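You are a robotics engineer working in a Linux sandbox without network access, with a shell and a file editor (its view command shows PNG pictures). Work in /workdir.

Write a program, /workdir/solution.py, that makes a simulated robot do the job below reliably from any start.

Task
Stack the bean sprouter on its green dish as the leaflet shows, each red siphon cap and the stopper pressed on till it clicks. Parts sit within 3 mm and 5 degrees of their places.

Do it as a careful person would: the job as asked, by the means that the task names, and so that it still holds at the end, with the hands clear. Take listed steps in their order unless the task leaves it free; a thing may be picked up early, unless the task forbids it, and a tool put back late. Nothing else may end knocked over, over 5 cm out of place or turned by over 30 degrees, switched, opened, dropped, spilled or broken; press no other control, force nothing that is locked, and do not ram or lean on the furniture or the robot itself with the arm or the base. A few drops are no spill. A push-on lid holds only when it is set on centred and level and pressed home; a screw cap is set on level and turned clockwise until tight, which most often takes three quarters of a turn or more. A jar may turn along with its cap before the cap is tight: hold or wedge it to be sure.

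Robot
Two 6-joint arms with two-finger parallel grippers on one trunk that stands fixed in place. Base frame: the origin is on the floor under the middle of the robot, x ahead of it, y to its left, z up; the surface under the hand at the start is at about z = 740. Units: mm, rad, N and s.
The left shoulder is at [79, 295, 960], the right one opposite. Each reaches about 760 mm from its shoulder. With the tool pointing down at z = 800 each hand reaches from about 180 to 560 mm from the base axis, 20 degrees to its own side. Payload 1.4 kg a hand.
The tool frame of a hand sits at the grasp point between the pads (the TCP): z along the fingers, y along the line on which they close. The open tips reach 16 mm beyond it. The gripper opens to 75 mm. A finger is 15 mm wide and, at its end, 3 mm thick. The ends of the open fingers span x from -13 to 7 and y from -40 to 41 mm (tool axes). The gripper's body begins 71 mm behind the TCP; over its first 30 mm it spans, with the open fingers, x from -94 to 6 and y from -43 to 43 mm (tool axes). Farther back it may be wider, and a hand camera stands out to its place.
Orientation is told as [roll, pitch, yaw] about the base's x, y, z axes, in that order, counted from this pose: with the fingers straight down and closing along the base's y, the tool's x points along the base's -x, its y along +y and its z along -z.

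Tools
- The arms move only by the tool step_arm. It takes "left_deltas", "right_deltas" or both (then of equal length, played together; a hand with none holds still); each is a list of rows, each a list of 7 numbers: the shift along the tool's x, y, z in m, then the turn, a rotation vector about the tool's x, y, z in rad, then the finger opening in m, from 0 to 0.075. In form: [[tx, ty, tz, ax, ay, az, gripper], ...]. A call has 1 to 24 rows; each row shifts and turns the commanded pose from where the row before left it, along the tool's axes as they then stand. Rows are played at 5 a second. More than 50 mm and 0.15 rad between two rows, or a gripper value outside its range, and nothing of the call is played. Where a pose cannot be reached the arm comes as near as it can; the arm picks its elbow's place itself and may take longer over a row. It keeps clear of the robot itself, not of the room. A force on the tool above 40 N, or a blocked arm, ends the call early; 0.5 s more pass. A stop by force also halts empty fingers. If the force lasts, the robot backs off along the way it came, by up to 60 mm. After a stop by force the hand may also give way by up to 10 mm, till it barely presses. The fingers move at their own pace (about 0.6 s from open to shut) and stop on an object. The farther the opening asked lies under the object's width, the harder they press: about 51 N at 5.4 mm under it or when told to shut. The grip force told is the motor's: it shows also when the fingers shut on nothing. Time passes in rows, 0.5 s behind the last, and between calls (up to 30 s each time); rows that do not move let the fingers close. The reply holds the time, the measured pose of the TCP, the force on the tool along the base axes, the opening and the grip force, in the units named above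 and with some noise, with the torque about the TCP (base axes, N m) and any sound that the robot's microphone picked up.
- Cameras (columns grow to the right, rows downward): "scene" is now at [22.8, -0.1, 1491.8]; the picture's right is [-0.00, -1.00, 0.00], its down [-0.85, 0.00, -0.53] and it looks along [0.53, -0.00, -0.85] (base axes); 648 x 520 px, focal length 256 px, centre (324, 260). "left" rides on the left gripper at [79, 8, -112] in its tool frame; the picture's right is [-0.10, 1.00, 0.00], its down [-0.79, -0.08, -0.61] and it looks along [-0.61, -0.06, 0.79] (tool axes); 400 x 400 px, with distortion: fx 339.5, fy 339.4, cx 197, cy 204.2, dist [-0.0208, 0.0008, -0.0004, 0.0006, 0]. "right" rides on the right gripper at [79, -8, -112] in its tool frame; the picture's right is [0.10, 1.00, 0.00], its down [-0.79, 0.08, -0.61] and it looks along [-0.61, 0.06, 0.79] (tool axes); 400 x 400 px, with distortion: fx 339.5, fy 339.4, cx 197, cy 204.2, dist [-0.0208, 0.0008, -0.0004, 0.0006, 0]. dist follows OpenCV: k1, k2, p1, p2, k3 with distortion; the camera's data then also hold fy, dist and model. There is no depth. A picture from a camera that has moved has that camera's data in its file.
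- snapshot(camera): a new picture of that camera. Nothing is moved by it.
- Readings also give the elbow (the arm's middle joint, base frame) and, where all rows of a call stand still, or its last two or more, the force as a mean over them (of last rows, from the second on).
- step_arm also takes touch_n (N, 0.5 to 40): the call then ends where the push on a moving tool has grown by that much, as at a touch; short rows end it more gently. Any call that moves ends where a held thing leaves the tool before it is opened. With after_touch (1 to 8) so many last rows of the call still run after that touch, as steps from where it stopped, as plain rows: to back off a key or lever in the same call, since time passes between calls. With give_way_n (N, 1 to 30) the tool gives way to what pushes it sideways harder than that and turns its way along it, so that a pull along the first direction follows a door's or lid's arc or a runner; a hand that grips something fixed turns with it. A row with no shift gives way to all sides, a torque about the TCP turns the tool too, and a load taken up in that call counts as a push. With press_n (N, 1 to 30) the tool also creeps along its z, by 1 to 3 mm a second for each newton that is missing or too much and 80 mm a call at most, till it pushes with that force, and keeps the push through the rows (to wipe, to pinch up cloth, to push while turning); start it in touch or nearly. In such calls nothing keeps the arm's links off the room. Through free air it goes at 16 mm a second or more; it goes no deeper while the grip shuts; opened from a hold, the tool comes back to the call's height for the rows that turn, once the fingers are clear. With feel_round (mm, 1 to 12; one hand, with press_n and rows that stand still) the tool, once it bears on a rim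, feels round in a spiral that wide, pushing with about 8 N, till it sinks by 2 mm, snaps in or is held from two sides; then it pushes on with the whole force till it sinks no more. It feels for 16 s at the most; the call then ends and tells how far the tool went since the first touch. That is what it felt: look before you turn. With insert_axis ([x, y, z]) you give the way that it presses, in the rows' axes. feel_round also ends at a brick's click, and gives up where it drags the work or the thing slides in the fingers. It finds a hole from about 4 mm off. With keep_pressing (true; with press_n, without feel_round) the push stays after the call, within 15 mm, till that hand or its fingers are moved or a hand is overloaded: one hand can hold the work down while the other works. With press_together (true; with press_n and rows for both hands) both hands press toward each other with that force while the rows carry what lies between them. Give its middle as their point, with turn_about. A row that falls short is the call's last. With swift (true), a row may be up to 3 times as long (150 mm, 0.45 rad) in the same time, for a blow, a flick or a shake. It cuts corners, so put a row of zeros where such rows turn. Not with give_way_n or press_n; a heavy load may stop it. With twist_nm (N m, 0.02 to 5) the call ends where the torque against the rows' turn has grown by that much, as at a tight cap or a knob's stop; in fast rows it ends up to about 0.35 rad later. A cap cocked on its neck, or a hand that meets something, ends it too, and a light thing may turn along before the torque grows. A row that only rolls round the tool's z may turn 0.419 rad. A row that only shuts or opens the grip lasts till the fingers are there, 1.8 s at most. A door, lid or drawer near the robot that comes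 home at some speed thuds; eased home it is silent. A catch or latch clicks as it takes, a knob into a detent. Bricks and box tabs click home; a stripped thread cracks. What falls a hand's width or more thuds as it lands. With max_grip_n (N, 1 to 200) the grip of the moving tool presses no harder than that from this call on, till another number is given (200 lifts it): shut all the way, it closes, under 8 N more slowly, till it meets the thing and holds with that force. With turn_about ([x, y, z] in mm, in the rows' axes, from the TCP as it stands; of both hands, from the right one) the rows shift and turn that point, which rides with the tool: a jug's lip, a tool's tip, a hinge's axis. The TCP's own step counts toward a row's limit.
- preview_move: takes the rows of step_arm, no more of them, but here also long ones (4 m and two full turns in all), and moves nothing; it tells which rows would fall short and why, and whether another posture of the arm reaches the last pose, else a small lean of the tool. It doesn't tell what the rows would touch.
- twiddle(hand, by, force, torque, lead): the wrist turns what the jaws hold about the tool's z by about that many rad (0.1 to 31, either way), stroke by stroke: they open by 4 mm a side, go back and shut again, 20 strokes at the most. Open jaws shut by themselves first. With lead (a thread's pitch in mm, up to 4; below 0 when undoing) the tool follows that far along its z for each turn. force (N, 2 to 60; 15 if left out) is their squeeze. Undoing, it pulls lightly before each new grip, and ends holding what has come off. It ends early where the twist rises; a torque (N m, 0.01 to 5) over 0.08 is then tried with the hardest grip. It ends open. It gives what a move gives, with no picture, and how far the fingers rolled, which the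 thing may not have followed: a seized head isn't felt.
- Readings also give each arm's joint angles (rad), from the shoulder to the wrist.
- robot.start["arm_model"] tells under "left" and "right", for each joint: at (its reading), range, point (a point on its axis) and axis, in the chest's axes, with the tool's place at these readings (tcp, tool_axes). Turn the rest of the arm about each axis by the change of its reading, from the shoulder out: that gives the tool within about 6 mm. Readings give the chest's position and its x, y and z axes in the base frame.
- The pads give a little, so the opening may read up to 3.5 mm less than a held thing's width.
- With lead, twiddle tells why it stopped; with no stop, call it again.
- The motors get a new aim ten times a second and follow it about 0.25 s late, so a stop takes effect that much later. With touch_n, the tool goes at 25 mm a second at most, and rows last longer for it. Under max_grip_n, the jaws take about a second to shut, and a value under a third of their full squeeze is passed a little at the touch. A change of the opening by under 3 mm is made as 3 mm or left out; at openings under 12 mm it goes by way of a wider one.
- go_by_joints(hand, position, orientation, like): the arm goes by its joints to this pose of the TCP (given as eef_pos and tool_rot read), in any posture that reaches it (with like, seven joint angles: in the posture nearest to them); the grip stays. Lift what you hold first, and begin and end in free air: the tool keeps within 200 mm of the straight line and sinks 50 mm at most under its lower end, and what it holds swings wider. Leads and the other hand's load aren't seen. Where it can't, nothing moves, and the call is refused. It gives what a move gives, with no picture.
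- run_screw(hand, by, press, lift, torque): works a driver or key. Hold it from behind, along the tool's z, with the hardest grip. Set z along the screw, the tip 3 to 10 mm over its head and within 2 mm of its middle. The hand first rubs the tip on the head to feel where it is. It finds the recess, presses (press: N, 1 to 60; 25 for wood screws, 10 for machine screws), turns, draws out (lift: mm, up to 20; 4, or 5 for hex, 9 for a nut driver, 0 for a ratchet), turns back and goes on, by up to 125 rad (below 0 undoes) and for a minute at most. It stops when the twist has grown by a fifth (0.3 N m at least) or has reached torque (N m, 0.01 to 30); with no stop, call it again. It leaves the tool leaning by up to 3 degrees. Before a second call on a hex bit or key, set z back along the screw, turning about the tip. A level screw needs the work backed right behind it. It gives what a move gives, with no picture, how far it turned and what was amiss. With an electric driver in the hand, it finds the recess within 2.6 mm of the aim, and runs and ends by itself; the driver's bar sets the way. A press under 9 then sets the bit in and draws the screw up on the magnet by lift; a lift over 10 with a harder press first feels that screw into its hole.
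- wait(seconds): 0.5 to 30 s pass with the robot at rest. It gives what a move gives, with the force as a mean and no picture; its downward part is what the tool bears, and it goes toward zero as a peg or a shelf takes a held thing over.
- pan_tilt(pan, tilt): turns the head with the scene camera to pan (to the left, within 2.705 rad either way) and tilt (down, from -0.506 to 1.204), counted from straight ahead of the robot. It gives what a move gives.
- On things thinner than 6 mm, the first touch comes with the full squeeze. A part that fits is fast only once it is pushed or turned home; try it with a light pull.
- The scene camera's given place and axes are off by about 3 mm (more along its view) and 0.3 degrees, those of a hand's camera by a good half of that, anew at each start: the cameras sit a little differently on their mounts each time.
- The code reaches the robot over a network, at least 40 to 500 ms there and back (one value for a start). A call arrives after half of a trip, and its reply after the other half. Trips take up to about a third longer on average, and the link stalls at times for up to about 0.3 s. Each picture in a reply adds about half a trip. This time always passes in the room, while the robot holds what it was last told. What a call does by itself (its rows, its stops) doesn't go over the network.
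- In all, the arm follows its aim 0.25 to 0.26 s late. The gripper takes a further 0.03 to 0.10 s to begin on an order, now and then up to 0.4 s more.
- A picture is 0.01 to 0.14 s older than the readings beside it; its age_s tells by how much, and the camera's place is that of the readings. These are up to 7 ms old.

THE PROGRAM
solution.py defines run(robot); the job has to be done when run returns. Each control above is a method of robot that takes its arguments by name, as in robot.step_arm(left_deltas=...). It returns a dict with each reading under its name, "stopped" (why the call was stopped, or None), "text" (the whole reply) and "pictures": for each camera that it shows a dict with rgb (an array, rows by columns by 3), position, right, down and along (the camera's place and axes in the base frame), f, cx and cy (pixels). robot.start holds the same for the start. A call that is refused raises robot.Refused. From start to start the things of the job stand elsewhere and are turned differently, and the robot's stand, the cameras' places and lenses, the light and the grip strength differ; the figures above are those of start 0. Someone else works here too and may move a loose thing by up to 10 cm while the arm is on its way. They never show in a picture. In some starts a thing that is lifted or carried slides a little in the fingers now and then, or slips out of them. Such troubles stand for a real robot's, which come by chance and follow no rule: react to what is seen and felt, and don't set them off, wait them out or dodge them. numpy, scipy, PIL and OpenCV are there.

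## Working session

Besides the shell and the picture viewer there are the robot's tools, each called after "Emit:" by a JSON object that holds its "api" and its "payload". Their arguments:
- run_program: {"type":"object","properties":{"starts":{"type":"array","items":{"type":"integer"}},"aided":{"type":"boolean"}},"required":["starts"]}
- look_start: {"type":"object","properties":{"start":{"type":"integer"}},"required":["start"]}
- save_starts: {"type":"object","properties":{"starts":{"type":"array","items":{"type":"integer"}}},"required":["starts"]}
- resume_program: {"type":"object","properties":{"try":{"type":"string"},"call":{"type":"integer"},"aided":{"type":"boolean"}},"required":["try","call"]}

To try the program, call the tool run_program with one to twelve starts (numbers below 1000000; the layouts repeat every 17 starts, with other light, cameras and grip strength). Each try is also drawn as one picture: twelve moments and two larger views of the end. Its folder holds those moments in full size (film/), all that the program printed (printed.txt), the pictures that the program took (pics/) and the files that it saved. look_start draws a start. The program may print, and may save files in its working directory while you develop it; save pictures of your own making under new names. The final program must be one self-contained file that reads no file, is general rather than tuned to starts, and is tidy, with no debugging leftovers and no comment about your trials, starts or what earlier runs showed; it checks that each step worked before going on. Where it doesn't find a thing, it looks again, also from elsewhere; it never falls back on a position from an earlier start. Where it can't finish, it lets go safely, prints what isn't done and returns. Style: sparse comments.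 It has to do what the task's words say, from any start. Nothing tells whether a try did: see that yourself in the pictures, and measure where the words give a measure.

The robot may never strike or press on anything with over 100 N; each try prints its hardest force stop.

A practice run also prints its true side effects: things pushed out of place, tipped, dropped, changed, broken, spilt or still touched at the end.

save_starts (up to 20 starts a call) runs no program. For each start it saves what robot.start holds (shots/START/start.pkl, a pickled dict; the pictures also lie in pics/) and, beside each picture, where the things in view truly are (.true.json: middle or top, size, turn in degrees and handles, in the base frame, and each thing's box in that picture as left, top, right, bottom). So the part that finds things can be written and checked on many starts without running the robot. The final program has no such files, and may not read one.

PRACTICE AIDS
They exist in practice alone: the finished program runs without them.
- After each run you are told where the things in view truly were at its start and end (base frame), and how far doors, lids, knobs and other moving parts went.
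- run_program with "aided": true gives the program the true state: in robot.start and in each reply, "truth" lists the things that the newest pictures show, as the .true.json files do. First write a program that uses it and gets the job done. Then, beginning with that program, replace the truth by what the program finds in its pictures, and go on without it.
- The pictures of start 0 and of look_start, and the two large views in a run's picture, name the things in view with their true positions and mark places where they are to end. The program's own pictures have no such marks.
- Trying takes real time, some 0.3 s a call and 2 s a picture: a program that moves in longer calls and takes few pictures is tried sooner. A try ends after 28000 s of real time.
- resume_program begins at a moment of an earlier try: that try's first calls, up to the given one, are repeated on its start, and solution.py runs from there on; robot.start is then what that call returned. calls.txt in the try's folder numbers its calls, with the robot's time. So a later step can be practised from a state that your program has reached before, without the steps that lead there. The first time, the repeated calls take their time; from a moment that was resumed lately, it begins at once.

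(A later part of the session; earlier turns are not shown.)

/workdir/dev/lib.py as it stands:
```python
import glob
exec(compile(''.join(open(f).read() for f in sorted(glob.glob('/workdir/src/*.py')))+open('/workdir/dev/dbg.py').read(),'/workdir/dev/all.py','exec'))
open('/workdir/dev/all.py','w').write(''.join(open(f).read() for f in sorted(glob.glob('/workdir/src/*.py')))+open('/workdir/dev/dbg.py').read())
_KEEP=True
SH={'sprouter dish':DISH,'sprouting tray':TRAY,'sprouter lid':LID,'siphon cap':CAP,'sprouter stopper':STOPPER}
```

```bash
cd /workdir && sed -n 331,800p src/d_job.py; cat dev/dbg.py dev/rec.py dev/build.sh dev/n.sh
```

```text
        arm.nudge(UP * (45 if shape is DISH else 25), step=8)
        arm.check_held(8)

    def put_down(self, arm, pose):
        rise = 50 if arm.held.shape is DISH else 25
        dbg("PUT", arm.held.carried(pose))  #DBG
        arm.travel(pose.shifted(UP * rise), self.columns())
        arm.nudge((pose.pos - arm.pose.pos) * FLAT)
        arm.lower(rise)
        dbg("  down at", arm.pose.pos - pose.pos, "lag", arm.pose.pos - arm.aim.pos)  #DBG
        thing = Thing(arm.held.shape, arm.held.carried(arm.pose).middle * FLAT + UP * TABLE)
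        (self.stack if thing.shape is DISH else self.loose).append(thing)
        arm.release()

    def move(self, thing, places, tries=1):
        """Stands a thing on the best of the first few places that a hand can bring it to, if there is one."""
        columns = self.obstacles(thing)
        plans = ((self.best_grasp(thing, place, columns), place) for place in itertools.islice(places, 20))
        plans = list(itertools.islice((plan for plan in plans if plan[0]), tries))
        if plans:
            grasp, place = min(plans, key=lambda plan: plan[0].cost)
            self.pick(thing, grasp)
            self.put_down(grasp.arm, placing(grasp.arm, grasp.arm.held, place, grasp.spin))
        return bool(plans)

    def move_aside(self, thing, site):
        return self.move(thing, self.spare_places(thing, site), 8 if thing.toppled else 1)

    def free_hands(self):
        """Stands whatever a hand still holds on the table, or else puts it back where it came from."""
        for arm in self.arms:
            if arm.held:
                arm.follow([arm.pose.shifted(UP * 25)], 8, pause=1)
                self.park(self.other(arm))
                places = self.spare_places(arm.held.carried(self.origin), self.stack[0].foot) if self.stack else []
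                poses = (placing(arm, arm.held, place) for place in places)
                good = (pose for pose in poses if strain(arm, pose, arm.held.shape, self.columns(), 40) < 8)
                self.put_down(arm, next(good, self.origin))

    def prepare(self):
        """Makes one move toward a dish that both hands can work on; tells whether one was needed."""
        site, way = self.choose_site()
        if any(self.move_aside(thing, site) for thing in way):
            return True
        crowded = any(apart(thing.foot, site) < DISH.radius + 25 for thing in way)
        if apart(site, self.stack[0].foot) < 1 or crowded or self.dish_moves >= 3:
            return False
        self.dish_moves += 1
        return self.move(self.stack[0], [site])

    def sight_stack(self, arm, point, distance, pitch):
        top, arm.opening = self.stack[-1], 75
        arm.travel(viewpoint(arm, point, distance, pitch), self.columns())
        seen = arm.look().locate(top, 35, 0.05 if arm.registered else 0.1)
        dbg("  sees", arm.side, seen, np.degrees(arm.lean), arm.bias)  #DBG
        if seen is None or seen.tilt > 0.2 or abs(seen.foot[2] - top.foot[2]) > 25:
            raise Unseen(f"the {top.shape.name} is not where it was")
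        return seen

    def post(self, watcher):
        """Brings a hand to where its camera has the whole stack in view."""
        top = self.stack[-1]
        seen = self.sight_stack(watcher, 0.6 * top.middle + 0.4 * self.stack[0].middle, 320 + 8 * len(self.stack), 28)
        level = turn_between(seen.axis, UP)
        self.frame = Pose(top.foot - level @ seen.foot, level)

    def watch(self, arm):
        """The posted hand's picture of what an arm is doing, with that arm left out."""
        view = self.other(arm).look()
        view.eye, view.axes = self.frame.carry(view.eye), self.frame.axes @ view.axes
        for part in (*fingers(arm.gap), PALM, CAMERA):
            view.free &= ~view.cover(arm.pose.carry(part), 2)
        return view

    def measure(self, arm, within):
        """Where the held part is over the stack. A small one lies where both hands' lines of sight cross."""
        shape, top = arm.held.shape, self.stack[-1]
        if shape.small:
            under = arm.check_held(6, [top]).locate(top, within, 0.03, [arm.held.carried(arm.pose)])
            if not under:
                raise Unseen(f"the {top.shape.name} is not where it was")
            arm.register(under, top)
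        guess, view = arm.held.carried(arm.pose), self.watch(arm)
        if shape.small:
            seen = view.fit(guess, 0.005, [top], slide=3, reach=4)
            ray, across = unit(guess.foot - arm.pose.carry(arm.mount.pos)), np.cross(UP, seen.foot - view.eye)
            depth = (seen.foot - guess.foot) @ across / (ray @ across)
            dbg("     depth", depth, seen.match, seen.foot - guess.foot)  #DBG
            return guess.shifted(ray * np.clip(depth, -5, 5) * (seen.match > 0.5))
        part = view.locate(guess, within, 0.05, [top])
        if not part or view.fit(top, 0.005, [part], slide=1, reach=3).match < 0.3:
            raise Unseen(f"the {shape.name} and its seat are not both in sight")
        arm.bias = arm.bias + part.foot - guess.foot
        return part

    def stand_aside(self, arm, hover):
        """Takes the held part out of the other hand's way, and out of its view."""
        if (arm.pose.pos - self.stack[0].foot)[1] * arm.sign < 200:
            aside = turn(UP * 0.35 * arm.sign)
            arm.travel(Pose(arm.shoulder + aside @ (hover.pos - arm.shoulder), aside @ hover.axes), self.columns())

    def insert(self, arm, seat):
        """Steers the held part over its seat by sight and lowers it; tells whether it went in."""
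        depth = FIT_DEPTH[seat.shape]
        for k in range(12):
            part = self.measure(arm, 8 if k else 20)
            off = part.foot - seat.foot
            dbg("     off", off, part, "lag", arm.pose.pos - arm.aim.pos, "|", dbg_truth(self.stack[-1].foot))  #DBG
            if k and apart(part.foot, seat.foot) < 0.8 + 0.07 * k and off[2] < depth + 10:
                break
            swing = turn_between(part.axis, UP) if k == 0 or part.tilt > 0.03 else np.eye(3)
            lever = arm.pose.pos - part.foot
            shift = (UP * (depth + 4) - off) * [0.7, 0.7, 0.45]
            arm.nudge(shift + swing @ lever - lever, turn_of(swing))
        start = arm.pose.pos
        arm.lower(off[2])
        off = off + arm.pose.pos - start
        dbg("     lowered", off, "lag", arm.pose.pos - arm.aim.pos)  #DBG
        return norm(off * FLAT) < 6 and off[2] < 5

    def mount(self, arm):
        """Fits the held part on the stack and checks that it sits."""
        shape, watcher = arm.held.shape, self.other(arm)
        for _ in range(4):
            seat = seat_on(self.stack[-1], shape)
            hover = placing(arm, arm.held, seat.at(FIT_DEPTH[shape] + 24))
            try:
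                self.stand_aside(arm, hover)
                self.post(watcher)
                arm.travel(hover, self.columns())
                if not shape.small:
                    arm.check_held(12)
                if self.insert(arm, seat):
                    break
                dbg("RETRY insert")  #DBG
                arm.follow([arm.pose.shifted(UP * 25)], 8, pause=1)
            except Unseen:
                dbg("RETRY unseen")  #DBG
                self.stand_aside(arm, hover)
                self.park(watcher)
                self.find_stack(self.overview())
        else:
            raise Trouble(f"the {shape.name} does not go in")
        if shape.small:
            arm.press()
            self.origin = arm.pose
            self.todo.pop(0)
            arm.release()
            return
        self.loose.append(seat)
        arm.release()
        view = self.watch(arm)
        part = view.locate(seat, 8, 0.05, self.stack[-1:])
        dbg("  after", part and (part.foot - seat.foot, norm(np.cross(part.foot - seat.foot, unit(seat.foot - view.eye)))), part, dbg_truth(self.stack[-1].foot))  #DBG
        if not part or part.tilt > 0.035 or norm(np.cross(part.foot - seat.foot, unit(seat.foot - view.eye))) > 2.8:
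            raise Trouble(f"the {shape.name} does not sit flat")
        self.stack.append(self.loose.pop())
        self.todo.pop(0)

    def advance(self):
        """Looks at the table and makes the next move."""
        self.survey()
        site, shape = self.stack[0].foot, self.todo[0]
        odd = [t for t in self.loose if astray(t) and (t.toppled or t.shape is not shape)]
        if any(self.move_aside(thing, site) for thing in odd) or len(self.stack) == 1 and self.prepare():
            return
        for arm in self.arms:
            if not arm.registered:
                arm.register(self.sight_stack(arm, self.stack[-1].middle, 215, 22), self.stack[-1])
                self.park(arm)
        seat, parts = seat_on(self.stack[-1], shape).foot, [t for t in self.loose if t.shape is shape]
        plans = [(t, self.best_grasp(t, seat, self.obstacles(t))) for t in parts]
        plans = sorted((plan for plan in plans if plan[1]), key=lambda plan: (not astray(plan[0]), plan[1].cost))
        if plans:
            self.pick(*plans[0])
            self.mount(plans[0][1].arm)
            return
        for part, thing in itertools.product(parts, self.loose):
            columns = [c for c in self.obstacles(part) if c != column(thing)]
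            if (thing is part or self.best_grasp(part, seat, columns)) and self.move_aside(thing, site):
                return
        raise Trouble(f"no {shape.name} is in sight and in reach")

    def shear(self):
        """How far the lid is off the middle of the dish, taken across each hand's line of sight."""
        acrosses, offsets = [], []
        for arm in self.arms:
            self.post(arm)
            view = self.watch(self.other(arm))
            dish = view.fit(self.stack[0], 0.0001, self.stack[1:], reach=6)
            acrosses.append(unit(np.cross(UP, dish.foot - view.eye))[:2])
            offsets.append((self.stack[0].foot - dish.foot)[:2] @ acrosses[-1] * (dish.match > 0.35))
            dbg("     dish", dish)  #DBG
        dbg("SHEAR", np.linalg.solve(acrosses, offsets), dbg_truth(self.stack[0].foot))  #DBG
        return np.append(np.linalg.solve(acrosses, offsets), 0)

    def straighten(self):
        """The play between the trays adds up, so the lid is drawn over the middle of the dish by its stopper."""
        for _ in range(3):
            shear = self.shear()
            if norm(shear) < 1.7:
                return
            lid, stopper = self.stack[-1], seat_on(self.stack[-1], STOPPER)
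            grasp = self.best_grasp(stopper, stopper.foot, [])
            arm = grasp.arm
            self.post(self.other(arm))
            arm.opening = GRIP_WIDTH[STOPPER] + JAW_ROOM
            arm.travel(grasp.on(stopper).shifted(UP * 40), [*self.columns(), column(stopper)])
            for rise in (12, 0):
                seen = arm.look().locate(lid, 20, 0.03, [stopper])
                if not seen:
                    raise Unseen("the lid is not where it was")
                arm.register(seen, lid)
                arm.follow([grasp.on(stopper).shifted(UP * rise)], 8, pause=1)
            arm.settle(grasp.on(stopper).pos)
            arm.set_grip(0)
            for k in range(8):
                view = self.watch(arm)
                off = shear + view.at_height(view.fit(lid, 0.002, reach=6).foot, lid.foot[2]) - lid.foot
                dbg("     shear", off, "lag", arm.pose.pos - arm.aim.pos, dbg_truth(self.stack[0].foot))  #DBG
                if not 0.7 + 0.1 * k < norm(off) < 8:
                    break
                arm.nudge(-0.6 * off)
            arm.set_grip(arm.gap + JAW_ROOM)
            arm.nudge(UP * 45, step=10)

    def build(self):
        setbacks = 0
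        while self.todo:
            left = len(self.todo)
            try:
                self.free_hands()
                self.advance()
                reason = "the parts could not be arranged"
            except Trouble as trouble:
                reason = str(trouble)
                dbg("TROUBLE", trouble)  #DBG
            setbacks = 0 if len(self.todo) < left else setbacks + 1
            if setbacks > 12:
                raise Trouble(reason)
        self.clutter.append(column(seat_on(self.stack[-1], STOPPER)))
        self.straighten()

    def withdraw(self):
        with suppress(Trouble):
            self.free_hands()
        for arm in self.arms:
            with suppress(Trouble):
                if arm.opening == 0:
                    arm.release()
                self.park(arm)


def run(robot):
    job = Job(robot)
    try:
        job.build()
    except (Trouble, robot.Refused) as trouble:
        print("Not done:", ", ".join(shape.name for shape in job.todo) or "centring the lid", "-", trouble)
    job.withdraw()


import pickle as _pk, time as _time
np.set_printoptions(suppress=True, precision=1, linewidth=220)
_LOG = []
_NOTES = []
_VIEWS = []
_TRUTH = [[]]
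def dbg(*a):
    _NOTES.append('[%d] ' % len(_LOG) + ' '.join(('%.2f' % x) if isinstance(x, (float, np.floating)) else ('%s %s tilt%s m%.2f' % (x.shape.name, x.foot, np.degrees(x.axis[:2]), x.match)) if isinstance(x, Thing) else str(x) for x in a))
def dbg_fit(view, thing, px, hits):
    if globals().get('_KEEP'):
        if not hasattr(view, 'marks'):
            view.marks = []; _VIEWS.append((len(_LOG), view.rgb, view.marks, view.free))
        view.marks.append((px[view.shows(px)], hits[view.shows(px)], thing))
def dbg_truth(p, r=30):
    ts = sorted([t for t in _TRUTH[0] if np.hypot(t['centre'][0] - p[0], t['centre'][1] - p[1]) < r and t['foot_top_z'][0] > p[2] - 5], key=lambda t: t['foot_top_z'][0])
    return ' ; '.join('%s %d %d %d t%d' % (t['name'].split()[-1], *t['centre'][:2], t['foot_top_z'][0], t['tilt']) for t in (ts if len(ts) < 3 else [ts[0], ts[-1]]))
def dbg_draw(v, sc=1.0):
    n, rgb, marks, free = v
    im = rgb[..., ::-1].copy(); im[~free] = im[~free] * np.array([.8, .8, 1.]) + [0, 0, 0]
    im[(cv2.morphologyEx(free.astype(np.uint8), cv2.MORPH_GRADIENT, np.ones((2, 2))) > 0)] = (255, 0, 255)
    im = cv2.resize(im, None, fx=sc, fy=sc, interpolation=cv2.INTER_CUBIC)
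    for px, hits, t in marks:
        for u, h in zip(px, hits): cv2.circle(im, tuple(np.int32(np.round((u + .5) * sc - .5))), 1 if sc > 1.4 else 0, (255, 0, 0) if h else (0, 255, 255), -1)
    cv2.putText(im, str(n), (4, 14), 0, .5, (0, 255, 255)); return im
def mont(a, cols, fn='/workdir/m0.png'):
    a = list(a); h = max(i.shape[0] for i in a); w = max(i.shape[1] for i in a)
    a = [cv2.copyMakeBorder(i, 0, h - i.shape[0], 0, w - i.shape[1], 0) for i in a]
    while len(a) % cols: a.append(a[0] * 0)
    cv2.imwrite(fn, np.vstack([np.hstack(a[i:i + cols]) for i in range(0, len(a), cols)]))


class _Rec:
    def __init__(s, robot):
        s._r = robot; s.start = robot.start; s.Refused = robot.Refused
    def __getattr__(s, name):
        def call(**kw):
            try: r = getattr(s._r, name)(**kw)
            except s.Refused as e:
                _LOG.append((name, kw, 'REFUSED %s' % e)); dbg('REFUSED', e); raise
            _LOG.append((name, kw, r))
            if name == 'snapshot' and r.get('truth'): _TRUTH[0] = r['truth']
            if name != 'snapshot':
                extra = [l for l in r['text'].split('\n') if not l.startswith(('left_', 'right_', 'chest', 'head', 'clock')) and 'joints allow' not in l and 'stops so far' not in l]
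                if extra: dbg('   !!', extra, 't=%s' % r.get('clock'))
            return r
        return call
_run = run
def run(robot):
    import traceback
    try: _run(_Rec(robot))
    except Exception: dbg(traceback.format_exc()); raise
    finally:
        if not globals().get('_KEEP'):
            _pk.dump((robot.start, _LOG), open('log.pkl', 'wb')); open('notes.txt', 'w').write('\n'.join(_NOTES) + '\n')
            for n in _NOTES:
                if 'TROUBLE' in n or 'RETRY' in n or 'LOOK AROUND' in n: print(n[:150])
#!/bin/bash
cd /workdir
if [ "$1" = final ]; then cat src/*.py | grep -v '#DBG' > solution.py; else cat src/*.py dev/dbg.py dev/rec.py > solution.py; fi
python3 -m py_compile solution.py && wc -l solution.py
mkdir -p dev/hist; cp solution.py dev/hist/$(date +%H%M%S)_$1.py
#!/bin/bash
# n.sh RUNPREFIX first last [grep pattern] [width]
f=$(ls -d /workdir/runs/$1* | head -1)/notes.txt
awk -v a=$2 -v b=$3 '{n=$1; gsub(/[\[\]]/,"",n); if (n+0>0) c=n+0; if (c>=a && c<=b) print}' $f | grep -E "${4:-.}" | sed -e 's/siphon //g' -e 's/  */ /g' -e 's/\.0\b//g' -e 's/\[ /[/g' -e 's/\. / /g' -e 's/\.\]/]/g' -e 's/ \]/]/g' -e 's/ tilt\[0 0\]//g' | cut -c1-${5:-220}
```

Emit:
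{"api": "run_program", "payload": {"starts": [52,53,54], "aided": true}}

```text
start 52: the program ran to its end; ended at 933 s after 566 calls; force stops 0; side effects: none; picture: runs/018_start52/film.png
truly, at the start (base frame, mm): sprouter dish middle [540.0, -38.0, 760.0], turned 81.0 degrees; sprouting tray middle [310.0, 171.0, 762.0], turned -78.0 degrees; sprouting tray middle [530.0, 203.0, 762.0], turned 81.0 degrees; sprouting tray middle [579.0, -238.0, 762.0], turned 16.0 degrees; sprouter lid middle [342.0, -198.0, 753.0], turned -84.0 degrees; siphon cap middle [339.0, -89.0, 751.0], turned -102.0 degrees; siphon cap middle [332.0, 57.0, 751.0], turned 108.0 degrees; siphon cap middle [355.0, -308.0, 751.0], turned -38.0 degrees; sprouter stopper middle [386.0, -53.0, 752.0], turned -134.0 degrees; squeezer strainer middle [340.0, -450.0, 754.0], turned -90.0 degrees; squeezer cover middle [530.0, -460.0, 777.0], turned -90.0 degrees; squeezer jug middle [430.0, -570.0, 774.0], turned -90.0 degrees
truly, at the end (base frame, mm): sprouter dish middle [445.0, 22.0, 760.0], turned 101.0 degrees; sprouting tray middle [444.0, 21.0, 795.0], turned -75.0 degrees; sprouting tray middle [443.0, 21.0, 832.0], turned 64.0 degrees; sprouting tray middle [444.0, 21.0, 869.0], turned 9.0 degrees; sprouter lid middle [445.0, 22.0, 897.0], turned -64.0 degrees; sprouter stopper middle [445.0, 22.0, 912.0], turned -157.0 degrees; lemon cone middle [310.0, -560.0, 765.0], turned -90.0 degrees; squeezer strainer middle [340.0, -450.0, 754.0], turned -90.0 degrees; lime cone middle [310.0, -650.0, 757.0], turned -90.0 degrees; squeezer jug middle [430.0, -570.0, 774.0], turned -90.0 degrees; squeezer cover middle [530.0, -460.0, 777.0], turned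 -90.0 degrees
[221] RETRY insert
[239] RETRY insert
[253] RETRY insert
[267] RETRY insert
[268] TROUBLE the tray does not go in
[302] RETRY insert
[322] RETRY insert
[342] RETRY insert
[356] RETRY insert
[357] TROUBLE the tray does not go in
[396] RETRY insert

start 53: the program ran to its end; ended at 654 s after 373 calls; force stops 0; side effects: none; picture: runs/018_start53/film.png
truly, at the start (base frame, mm): sprouter dish middle [510.0, 70.0, 760.0], turned -90.0 degrees; sprouting tray middle [397.0, 276.0, 762.0], turned -5.0 degrees; sprouting tray middle [607.0, 351.0, 762.0], turned 32.0 degrees; sprouting tray middle [634.0, -119.0, 762.0], turned -59.0 degrees; sprouter lid middle [425.0, -168.0, 753.0], turned -179.0 degrees; siphon cap middle [622.0, 84.0, 751.0], turned -59.0 degrees; siphon cap middle [529.0, 217.0, 751.0], turned -1.0 degrees; siphon cap middle [699.0, 181.0, 751.0], turned 168.0 degrees; sprouter stopper middle [300.0, 100.0, 752.0], turned 57.0 degrees; squeezer strainer middle [390.0, -350.0, 754.0], turned -90.0 degrees; squeezer cover middle [580.0, -360.0, 777.0], turned -90.0 degrees; lemon cone middle [360.0, -460.0, 765.0], turned -90.0 degrees
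truly, at the end (base frame, mm): sprouter dish middle [416.0, 8.0, 760.0], turned -89.0 degrees; sprouting tray middle [416.0, 9.0, 795.0], turned -29.0 degrees; sprouting tray middle [415.0, 10.0, 832.0], turned -11.0 degrees; sprouting tray middle [414.0, 11.0, 869.0], turned -12.0 degrees; sprouter lid middle [415.0, 10.0, 897.0], turned -156.0 degrees; sprouter stopper middle [415.0, 10.0, 912.0], turned 60.0 degrees; lemon cone middle [360.0, -460.0, 765.0], turned -90.0 degrees; lime cone middle [360.0, -550.0, 757.0], turned -90.0 degrees; squeezer strainer middle [390.0, -350.0, 754.0], turned -90.0 degrees; squeezer jug middle [480.0, -470.0, 774.0], turned -90.0 degrees; squeezer cover middle [580.0, -360.0, 777.0], turned -90.0 degrees
[16] TROUBLE the left arm stopped: the part has slipped out

start 54: the program ran to its end; ended at 715 s after 379 calls; force stops 0; side effects: none; picture: runs/018_start54/film.png
truly, at the start (base frame, mm): sprouter dish middle [558.0, 103.0, 760.0], turned -120.0 degrees; sprouting tray middle [388.0, 312.0, 762.0], turned 155.0 degrees; sprouting tray middle [567.0, 326.0, 762.0], turned -89.0 degrees; sprouting tray middle [613.0, -101.0, 762.0], turned 72.0 degrees; sprouter lid middle [359.0, -115.0, 753.0], turned 35.0 degrees; siphon cap middle [559.0, 222.0, 751.0], turned -178.0 degrees; siphon cap middle [304.0, 9.0, 751.0], turned 66.0 degrees; siphon cap middle [379.0, 91.0, 751.0], turned 169.0 degrees; sprouter stopper middle [488.0, -182.0, 752.0], turned 96.0 degrees; squeezer strainer middle [390.0, -350.0, 754.0], turned -90.0 degrees; lemon cone middle [360.0, -460.0, 765.0], turned -90.0 degrees; squeezer cover middle [580.0, -360.0, 777.0], turned -90.0 degrees; squeezer jug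 middle [480.0, -470.0, 774.0], turned -90.0 degrees
truly, at the end (base frame, mm): sprouter dish middle [462.0, 33.0, 760.0], turned -132.0 degrees; sprouting tray middle [461.0, 34.0, 795.0], turned 133.0 degrees; sprouting tray middle [460.0, 34.0, 832.0], turned -115.0 degrees; sprouting tray middle [460.0, 34.0, 869.0], turned 115.0 degrees; sprouter lid middle [461.0, 33.0, 897.0], turned 56.0 degrees; sprouter stopper middle [461.0, 33.0, 912.0], turned 119.0 degrees; lemon cone middle [360.0, -460.0, 765.0], turned -90.0 degrees; lime cone middle [360.0, -550.0, 757.0], turned -90.0 degrees; squeezer strainer middle [390.0, -350.0, 754.0], turned -90.0 degrees; squeezer jug middle [480.0, -470.0, 774.0], turned -90.0 degrees; squeezer cover middle [580.0, -360.0, 777.0], turned -90.0 degrees
[132] TROUBLE the tray is not where it was
```

```bash
cd /workdir && dev/n.sh 018_start52 190 270 . 190
```

```text
[190] !! ['heard: snap'] t=353.2
[190] press 20 [6.2 5.7 0.4] [1.3 -2.1 -0.5] True
[198] stack 10 0.58 [-1.1 -0.5 0]
[198] survey dish [446.1 23.4 740] m0.96 | lid [344.8 -198.1 740] m0.94 tray [583.2 -237.3 740] m0.94 cap [334 58 740] m0.83 stopper [396 -108 740] m0.99 159
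[198] PICK tray [583.2 -237.3 740] m0.94 right [0 20 0] 0.68
[201] seen tray [586.3 -244 740.7] tilt[0.5 0.3] m0.94 tray 579 -238 740 t0
[203] seen tray [585.9 -245.5 741.1] tilt[0.4 0.2] m0.91 tray 579 -238 740 t0
[205] at grasp [0.2 0.1 0.2] lag [1.1 -0.9 1.7]
[206] gap 3.80
[208] held tray [2.3 63.4 32.7] tilt[-19.8 -1.1] m0.93 moved 7.17 1.18 3.80
[211] sees left tray [447.4 23.2 808.4] tilt[0.6 0] m0.61 [0.8 -0.6 0] [0.8 4.8 0.5]
[213] held tray [2.3 63.4 32.8] tilt[-19.8 -1.1] m0.87 moved 0.05 0.03 3.80
[214] off [-7 -1 24.1] tray [439.1 22.4 871.7] tilt[0.8 -0.4] m0.59 lag [-1.5 -6.5 -7.9] | tray 443 22 810 t0 ; tray 441 16 866 t1
[216] off [-2.4 1.3 23.5] tray [443.7 24.7 871.1] tilt[0 -0.2] m0.70 lag [-1.4 -4.9 -2.4] | tray 443 22 810 t0 ; tray 446 19 867 t0
[218] off [0.4 4.3 21.2] tray [446.5 27.7 868.8] tilt[-0.9 -0.5] m0.67 lag [-0.9 -2 0.4] | tray 443 22 810 t0 ; tray 448 20 864 t0
[220] off [-0.1 -0.1 11.8] tray [446.1 23.3 859.4] tilt[0.6 0.6] m0.71 lag [-1.3 -1.6 -1.9] | tray 443 22 810 t0 ; tray 446 19 857 t0
[221] lowered [-0.4 -0.8 7] lag [1.2 -0.5 10.2]
[221] RETRY insert
[225] sees left tray [447.9 23.4 808.1] tilt[0.6 0.1] m0.60 [0.8 -0.6 0] [0.8 4.8 0.5]
[227] held tray [2.3 63.5 32.7] tilt[-19.8 -1.1] m0.85 moved 0.05 0.03 3.80
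[228] off [-0.1 -3.6 25.7] tray [446 19.8 873.3] tilt[0.9 0] m0.68 lag [0.7 -4.4 -6.5] | tray 443 21 810 t0 ; tray 448 14 869 t1
[230] off [-0.8 0.3 19.4] tray [445.3 23.7 867] tilt[-0.4 -0.4] m0.68 lag [0.3 -3.2 -6.6] | tray 443 21 810 t0 ; tray 447 16 862 t0
[232] off [-0 2.5 17.9] tray [446.1 25.9 865.5] tilt[-1.1 -0.8] m0.60 lag [0.7 -2.6 -5.1] | tray 443 21 810 t0 ; tray 448 17 860 t0
[234] off [-0.6 -2.2 10.6] tray [445.5 21.3 858.2] tilt[0.7 0.1] m0.73 lag [-0.7 -2.3 -6.6] | tray 443 21 810 t0 ; tray 447 16 855 t0
[236] off [-0.6 -2.1 10.6] tray [445.5 21.3 858.2] tilt[0.7 0.2] m0.71 lag [-1.2 -3.6 -6.8] | tray 443 21 810 t0 ; tray 447 16 855 t0
[238] off [0.8 0.6 14] tray [446.9 24 861.6] tilt[0 -0.3] m0.69 lag [-0.1 -3.9 -4.2] | tray 443 21 810 t0 ; tray 448 17 858 t0
[239] lowered [0.9 1.7 9.1] lag [2.8 -0.9 10]
[239] RETRY insert
[243] sees left tray [448.2 23.7 808.2] tilt[0.6 0.1] m0.58 [0.8 -0.6 0] [0.8 4.8 0.5]
[245] held tray [2.3 63.5 32.8] tilt[-19.8 -1] m0.84 moved 0.05 0.06 3.80
[246] off [-2.2 -6.5 24.3] tray [443.9 16.9 871.9] tilt[1.1 -0.1] m0.67 lag [-1.6 -5.7 -6.6] | tray 443 22 810 t0 ; tray 446 11 868 t1
[248] off [-2.1 0.8 20.2] tray [444 24.2 867.8] tilt[-0.4 -0.3] m0.64 lag [-2.1 -3 -4.3] | tray 443 22 810 t0 ; tray 446 17 863 t1
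[250] off [0.6 1.7 19.2] tray [446.7 25.1 866.8] tilt[-0.7 -0.3] m0.65 lag [-1.8 -1.9 -1.2] | tray 443 22 810 t0 ; tray 448 18 862 t1
[252] off [-0.3 0.6 14.6] tray [445.8 24 862.2] tilt[-0.3 -0.2] m0.70 lag [-1.9 -1.9 -1.5] | tray 443 22 810 t0 ; tray 447 18 858 t1
[253] lowered [-0.3 1.3 8.4] lag [1 0.7 12]
[253] RETRY insert
[257] sees left tray [447.9 23.6 808.3] tilt[0.7 0.1] m0.59 [0.8 -0.6 0] [0.8 4.8 0.5]
[259] held tray [2.3 63.4 32.8] tilt[-19.8 -1] m0.83 moved 0.04 0.06 3.80
[260] off [0.2 -5.2 24.1] tray [446.3 18.2 871.7] tilt[0.8 -0.1] m0.68 lag [-0.3 -4.4 -6.6] | tray 443 21 810 t0 ; tray 448 13 868 t1
[262] off [-3.4 3.1 20.1] tray [442.7 26.5 867.7] tilt[-0.6 -0.6] m0.62 lag [-2.2 -1.6 -6] | tray 443 21 810 t0 ; tray 445 18 862 t0
[264] off [-1.7 3.4 18.4] tray [444.4 26.8 866] tilt[-0.8 -0.5] m0.67 lag [-3.2 -0.2 -3.6] | tray 443 21 810 t0 ; tray 446 19 861 t0
[266] off [-0.4 -0.1 13.4] tray [445.7 23.4 861] tilt[-0 0.1] m0.71 lag [-3.4 0.1 -3.7] | tray 443 21 810 t0 ; tray 447 17 857 t0
[267] lowered [-0.3 -0.3 8.6] lag [-0.4 1.7 10]
[267] RETRY insert
[268] TROUBLE the tray does not go in
```

```bash
cd /workdir && dev/n.sh 018_start53 0 40 . 260; for s in 52 53 54; do dev/n.sh 018_start$s 0 900 'SHEAR|shear|  dish|after|stack' 200; done
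```

```text
[4] survey dish [506.8 69.8 740] m0.98 | lid [424.2 -167.9 740] m0.94 tray [395.3 276.9 740] m1.00 tray [632.9 -118.3 740] m0.95 tray [605.4 352.7 740] m0.92 cap [526 218 740] m0.90 cap [620 84 740] m0.87 cap [696 182 740] m0.86 stopper [300 100 740] m0.99 142
[4] site 2.37 [424 -4 740]
[4] PICK dish [506.8 69.8 740] m0.98 left [0 15 0] 0.50
[7] seen dish [516 67.3 739.9] tilt[-2.3 -1] m0.92 dish 510 70 740 t0
[9] seen dish [515 67.2 739.8] tilt[-1.9 -1.2] m0.93 dish 510 70 740 t0
[14] at grasp [-0.3 0.2 -0.4] lag [-0.1 0.8 1.3]
[15] gap 4.20
[16] !! ['stopped in row 7 (left hand): the held thing left the tool; the commanded pose is now the measured one'] t=36.6
[16] TROUBLE the left arm stopped: the part has slipped out
[19] survey dish [503.8 73.1 740] m0.98 | lid [424.2 -168 740] m0.94 tray [395.3 276.9 740] m1.00 tray [632.9 -118.3 740] m0.96 tray [605.4 352.7 740] m0.92 cap [526 218 740] m0.89 cap [620 84 740] m0.86 cap [696 182 740] m0.86 stopper [300 100 740] m0.99 143
[19] site 2.37 [424 -4 740]
[19] PICK dish [503.8 73.1 740] m0.98 left [0 15 0] 0.50
[22] seen dish [513.6 70.5 739.6] tilt[-2.3 -1.1] m0.92 dish 507 73 740 t0
[24] seen dish [511.9 71 740] tilt[-1.7 -1.3] m0.92 dish 507 73 740 t0
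[26] at grasp [-0.8 0.4 0.1] lag [-0.4 0.1 2.7]
[27] gap 4.40
[29] held dish [0.2 -62.4 32.4] tilt[-14.4 0.5] m0.79 moved 4.20 0.88 4.40
[29] PUT dish [424 -4 740] tilt[-0 0] m0.79
[32] down at [-3.1 2.4 5.5] lag [-4.7 8.9 9.5]
[38] survey dish [412.9 7.8 740] m0.98 | lid [424.2 -168 740] m0.94 tray [395.3 276.8 740] m1.00 tray [632.9 -118.3 740] m0.95 tray [605.4 352.6 740] m0.92 cap [526 218 740] m0.90 cap [620 84 740] m0.87 cap [696 182 740] m0.86 stopper [300 100 740] m0.99 143
[38] site 0.01 [412.9 7.8 740]
[83] after (array([1.6, -0 , -0.3]), np.float64(1.203070499304176)) tray [447.7 23.4 772.9] tilt[0.3 0.6] m0.97 dish 445 22 740 t0 ; tray 445 21 773 t0
[88] stack 10 0.92 [1.2 -0.8 0]
[122] stack 10 0.73 [1 -0.8 0]
[154] after (array([-0 , 1.1, -0.5]), np.float64(0.8193642545711265)) tray [446.1 24.5 809.9] tilt[-0 0] m0.89 tray 444 21 773 t0 ; tray 444 22 810 t0
[159] stack 10 0.89 [-1.1 0.2 0]
[198] stack 10 0.58 [-1.1 -0.5 0]
[280] stack 10 0.59 [-0.7 -0.8 0]
[369] stack 10 0.56 [-1.9 -0.8 0]
[415] after (array([0.6, -1.8, 0.4]), np.float64(1.5386660633545521)) tray [446.7 21.6 848] tilt[-0.3 -0.1] m0.72 tray 445 20 810 t0 ; tray 445 19 847 t0
[420] stack 10 0.78 [0.6 -2.4 0]
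[453] stack 10 0.55 [-0.8 -1.3 0]
[486] after (array([0.1, 0.1, -1.1]), np.float64(0.9957490109519296)) lid [446.2 23.5 883.7] tilt[-0.3 0.7] m0.94 tray 442 21 847 t0 ; lid 441 22 884 t0
[491] stack 10 1.00 [-2.7 0.3 0]
[529] dish dish [448.4 24.5 739.4] tilt[-0 -0] m0.52
[532] dish dish [446.2 20.3 743.2] m0.92
[532] SHEAR [-3.7 -0] dish 445 22 740 t0 ; stopper 441 22 900 t0
[542] shear [-3.8 -1.9 0] lag [-0 0.1 1.8] dish 445 22 740 t0 ; stopper 441 20 900 t0
[544] shear [-3.6 -1.7 0] lag [-1.8 -0.3 1.8] dish 445 22 740 t0 ; stopper 441 20 900 t0
[546] shear [-2.4 -0.8 0] lag [-2.1 -0.1 1.9] dish 445 22 740 t0 ; stopper 443 22 900 t0
[548] shear [-2.3 -1 0] lag [-3.4 -0.8 1.7] dish 445 22 740 t0 ; stopper 443 21 900 t0
[550] shear [-1.2 -0.6 0] lag [-3.5 -0.9 2.2] dish 445 22 740 t0 ; stopper 444 22 900 t0
[552] shear [-1.1 -0.5 0] lag [-4.2 -1.2 2.2] dish 445 22 740 t0 ; stopper 444 22 900 t0
[554] shear [-0.3 -0.5 0] lag [-4.1 -1.6 2.1] dish 445 22 740 t0 ; stopper 445 22 900 t0
[559] dish dish [444.2 24 739.7] m0.77
[562] dish dish [442.7 20.7 741.7] m0.88
[562] SHEAR [0.7 0.3] dish 445 22 740 t0 ; stopper 445 22 900 t0
[79] after (array([2.2, 1 , -0.8]), np.float64(1.0654559643036399)) tray [415.1 8.8 772.4] tilt[0.1 0.3] m0.96 dish 416 8 740 t0 ; tray 416 7 773 t0
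[84] stack 10 0.90 [1.6 -0.3 0]
[119] stack 10 0.74 [1.4 0.7 0]
[157] after (array([0.6, 1.7, -0.1]), np.float64(1.0603711443994928)) tray [413.6 9.5 810.3] tilt[-0.1 -0.1] m0.96 tray 416 9 773 t0 ; tray 416 10 810 t0
[162] stack 10 0.85 [1.6 2.4 0]
[197] stack 10 0.59 [1.7 2.5 0]
[231] after (array([1.2, 1.3, 0.4]), np.float64(1.8174430334483935)) tray [414.2 9.1 848] tilt[-0.2 0] m0.74 tray 416 10 810 t0 ; tray 417 11 847 t0
[236] stack 10 0.81 [2.7 3.4 0]
[273] stack 10 0.60 [1.2 3.4 0]
[299] after (array([-1.7, -0.1, -0.4]), np.float64(1.5485553929663107)) lid [411.2 7.7 884.4] tilt[-0.3 0.5] m0.90 tray 414 11 847 t0 ; lid 413 11 884 t0
[304] stack 10 0.96 [-1.6 3.3 0]
[340] dish dish [413.1 8.5 743] tilt[0 -0] m0.81
[343] dish dish [414.4 4.4 740.9] tilt[0 -0] m0.76
[343] SHEAR [-3 1.8] dish 416 8 740 t0 ; stopper 412 11 900 t0
[353] shear [-1.8 2.9 0] lag [1.6 -0.4 1.8] dish 416 8 740 t0 ; stopper 414 12 900 t0
[355] shear [-1.8 2.8 0] lag [0.7 1.2 1.8] dish 416 8 740 t0 ; stopper 414 12 900 t0
[357] shear [-0.8 2 0] lag [0.4 1.8 1.7] dish 416 8 740 t0 ; stopper 415 11 900 t0
[359] shear [-0.2 1.3 0] lag [0.6 2.1 1.6] dish 416 8 740 t0 ; stopper 415 10 900 t0
[361] shear [-0.2 1 0] lag [0.4 2.1 2] dish 416 8 740 t0 ; stopper 415 10 900 t0
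[366] dish dish [410.7 9.1 743.1] m0.77
[369] dish dish [413 6.8 738.3] tilt[0 -0] m0.72
[369] SHEAR [-0.2 0.9] dish 416 8 740 t0 ; stopper 415 10 900 t0
[82] after (array([-0.1, 0.1, 0.7]), np.float64(0.5675644329352229)) tray [464.2 33 773.9] tilt[0.7 0.2] m0.91 dish 462 33 740 t0 ; tray 461 33 773 t0
[87] stack 10 0.89 [1 0.1 0]
[128] stack 10 0.68 [1.2 1.4 0]
[134] stack 10 0.67 [1.2 1.5 0]
[163] after (array([0.6, -1 , 1]), np.float64(1.2957776925708193)) tray [464.8 32 811.4] tilt[0.7 0.8] m0.73 tray 462 34 773 t0 ; tray 462 33 810 t0
[168] stack 10 0.74 [-0.7 0.3 0]
[201] stack 10 0.53 [-2.3 1.4 0]
[232] after (array([0.5, -0.6, 0.4]), np.float64(0.7429113321520031)) tray [464.7 32.4 848] tilt[0.7 0.8] m0.70 tray 460 34 810 t0 ; tray 459 34 847 t0
[237] stack 10 0.76 [-3.5 0.7 0]
[274] stack 10 0.53 [-4.1 1.5 0]
[304] after (array([2.2, 1.4, -0.6]), np.float64(0.8758755229532467)) lid [466.4 34.4 884.2] tilt[-0.2 -0.5] m0.90 tray 459 34 847 t0 ; lid 460 35 884 t0
[309] stack 10 0.94 [-1.9 1.9 0]
[344] dish dish [463.7 33 741.5] tilt[0 -0] m0.82
[347] dish dish [465.2 30.4 739.9] m0.63
[347] SHEAR [-1.8 1.8] dish 462 33 740 t0 ; stopper 459 35 900 t0
[359] shear [-2.7 1.4 0] lag [1 0.2 -1.2] dish 462 33 740 t0 ; stopper 459 35 900 t0
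[361] shear [-1.6 0.7 0] lag [0.6 0.1 -1.4] dish 462 33 740 t0 ; stopper 460 34 900 t0
[363] shear [-1.3 0.7 0] lag [0.2 0.9 -1.3] dish 462 33 740 t0 ; stopper 460 34 900 t0
[365] shear [-0.9 0.6 0] lag [-0.3 0.9 -1.2] dish 462 33 740 t0 ; stopper 460 33 900 t0
[367] shear [-0.4 0 0] lag [-0.1 0.8 -0.7] dish 462 33 740 t0 ; stopper 461 33 900 t0
[372] dish dish [461.2 36.2 742.6] tilt[0 -0] m0.67
[375] dish dish [465 34.6 737.6] tilt[0 -0] m0.63
[375] SHEAR [-0 -0.9] dish 462 33 740 t0 ; stopper 461 33 900 t0
```

```bash
cd /workdir && cat dev/replay.py; python3 dev/replay.py 018_start52 211 220 1.6 3 | tail -3
```

```text
"""replay.py RUN first last [scale cols]: redraws the fits of the pictures taken in calls first..last"""
from lib import *
import lib,pickle,sys
def replay(run_dir,last=10**9):
    start,LOG=pickle.load(open(run_dir+'/log.pkl','rb'))
    class End(BaseException): pass
    class Fake:
        class Refused(Exception): pass
        def __getattr__(s,name):
            def call(**kw):
                i=len(lib._LOG)
                if i>=min(len(LOG),last): raise End()
                if LOG[i][0]!=name: print('diverged at',i); raise End()
                lib._LOG.append(LOG[i]); r=LOG[i][2]
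                if name=='snapshot' and r.get('truth'): lib._TRUTH[0]=r['truth']
                return r
            return call
    f=Fake(); f.start=start
    try: lib.run(f)
    except End: pass
    return LOG
if __name__=='__main__':
    d=glob.glob('/workdir/runs/'+sys.argv[1]+'*')[0]; a,b=int(sys.argv[2]),int(sys.argv[3]); sc=float(sys.argv[4]) if len(sys.argv)>4 else 1
    replay(d,b)
    mont([dbg_draw(v,sc) for v in lib._VIEWS if a<=v[0]<=b],int(sys.argv[5]) if len(sys.argv)>5 else 4)
```

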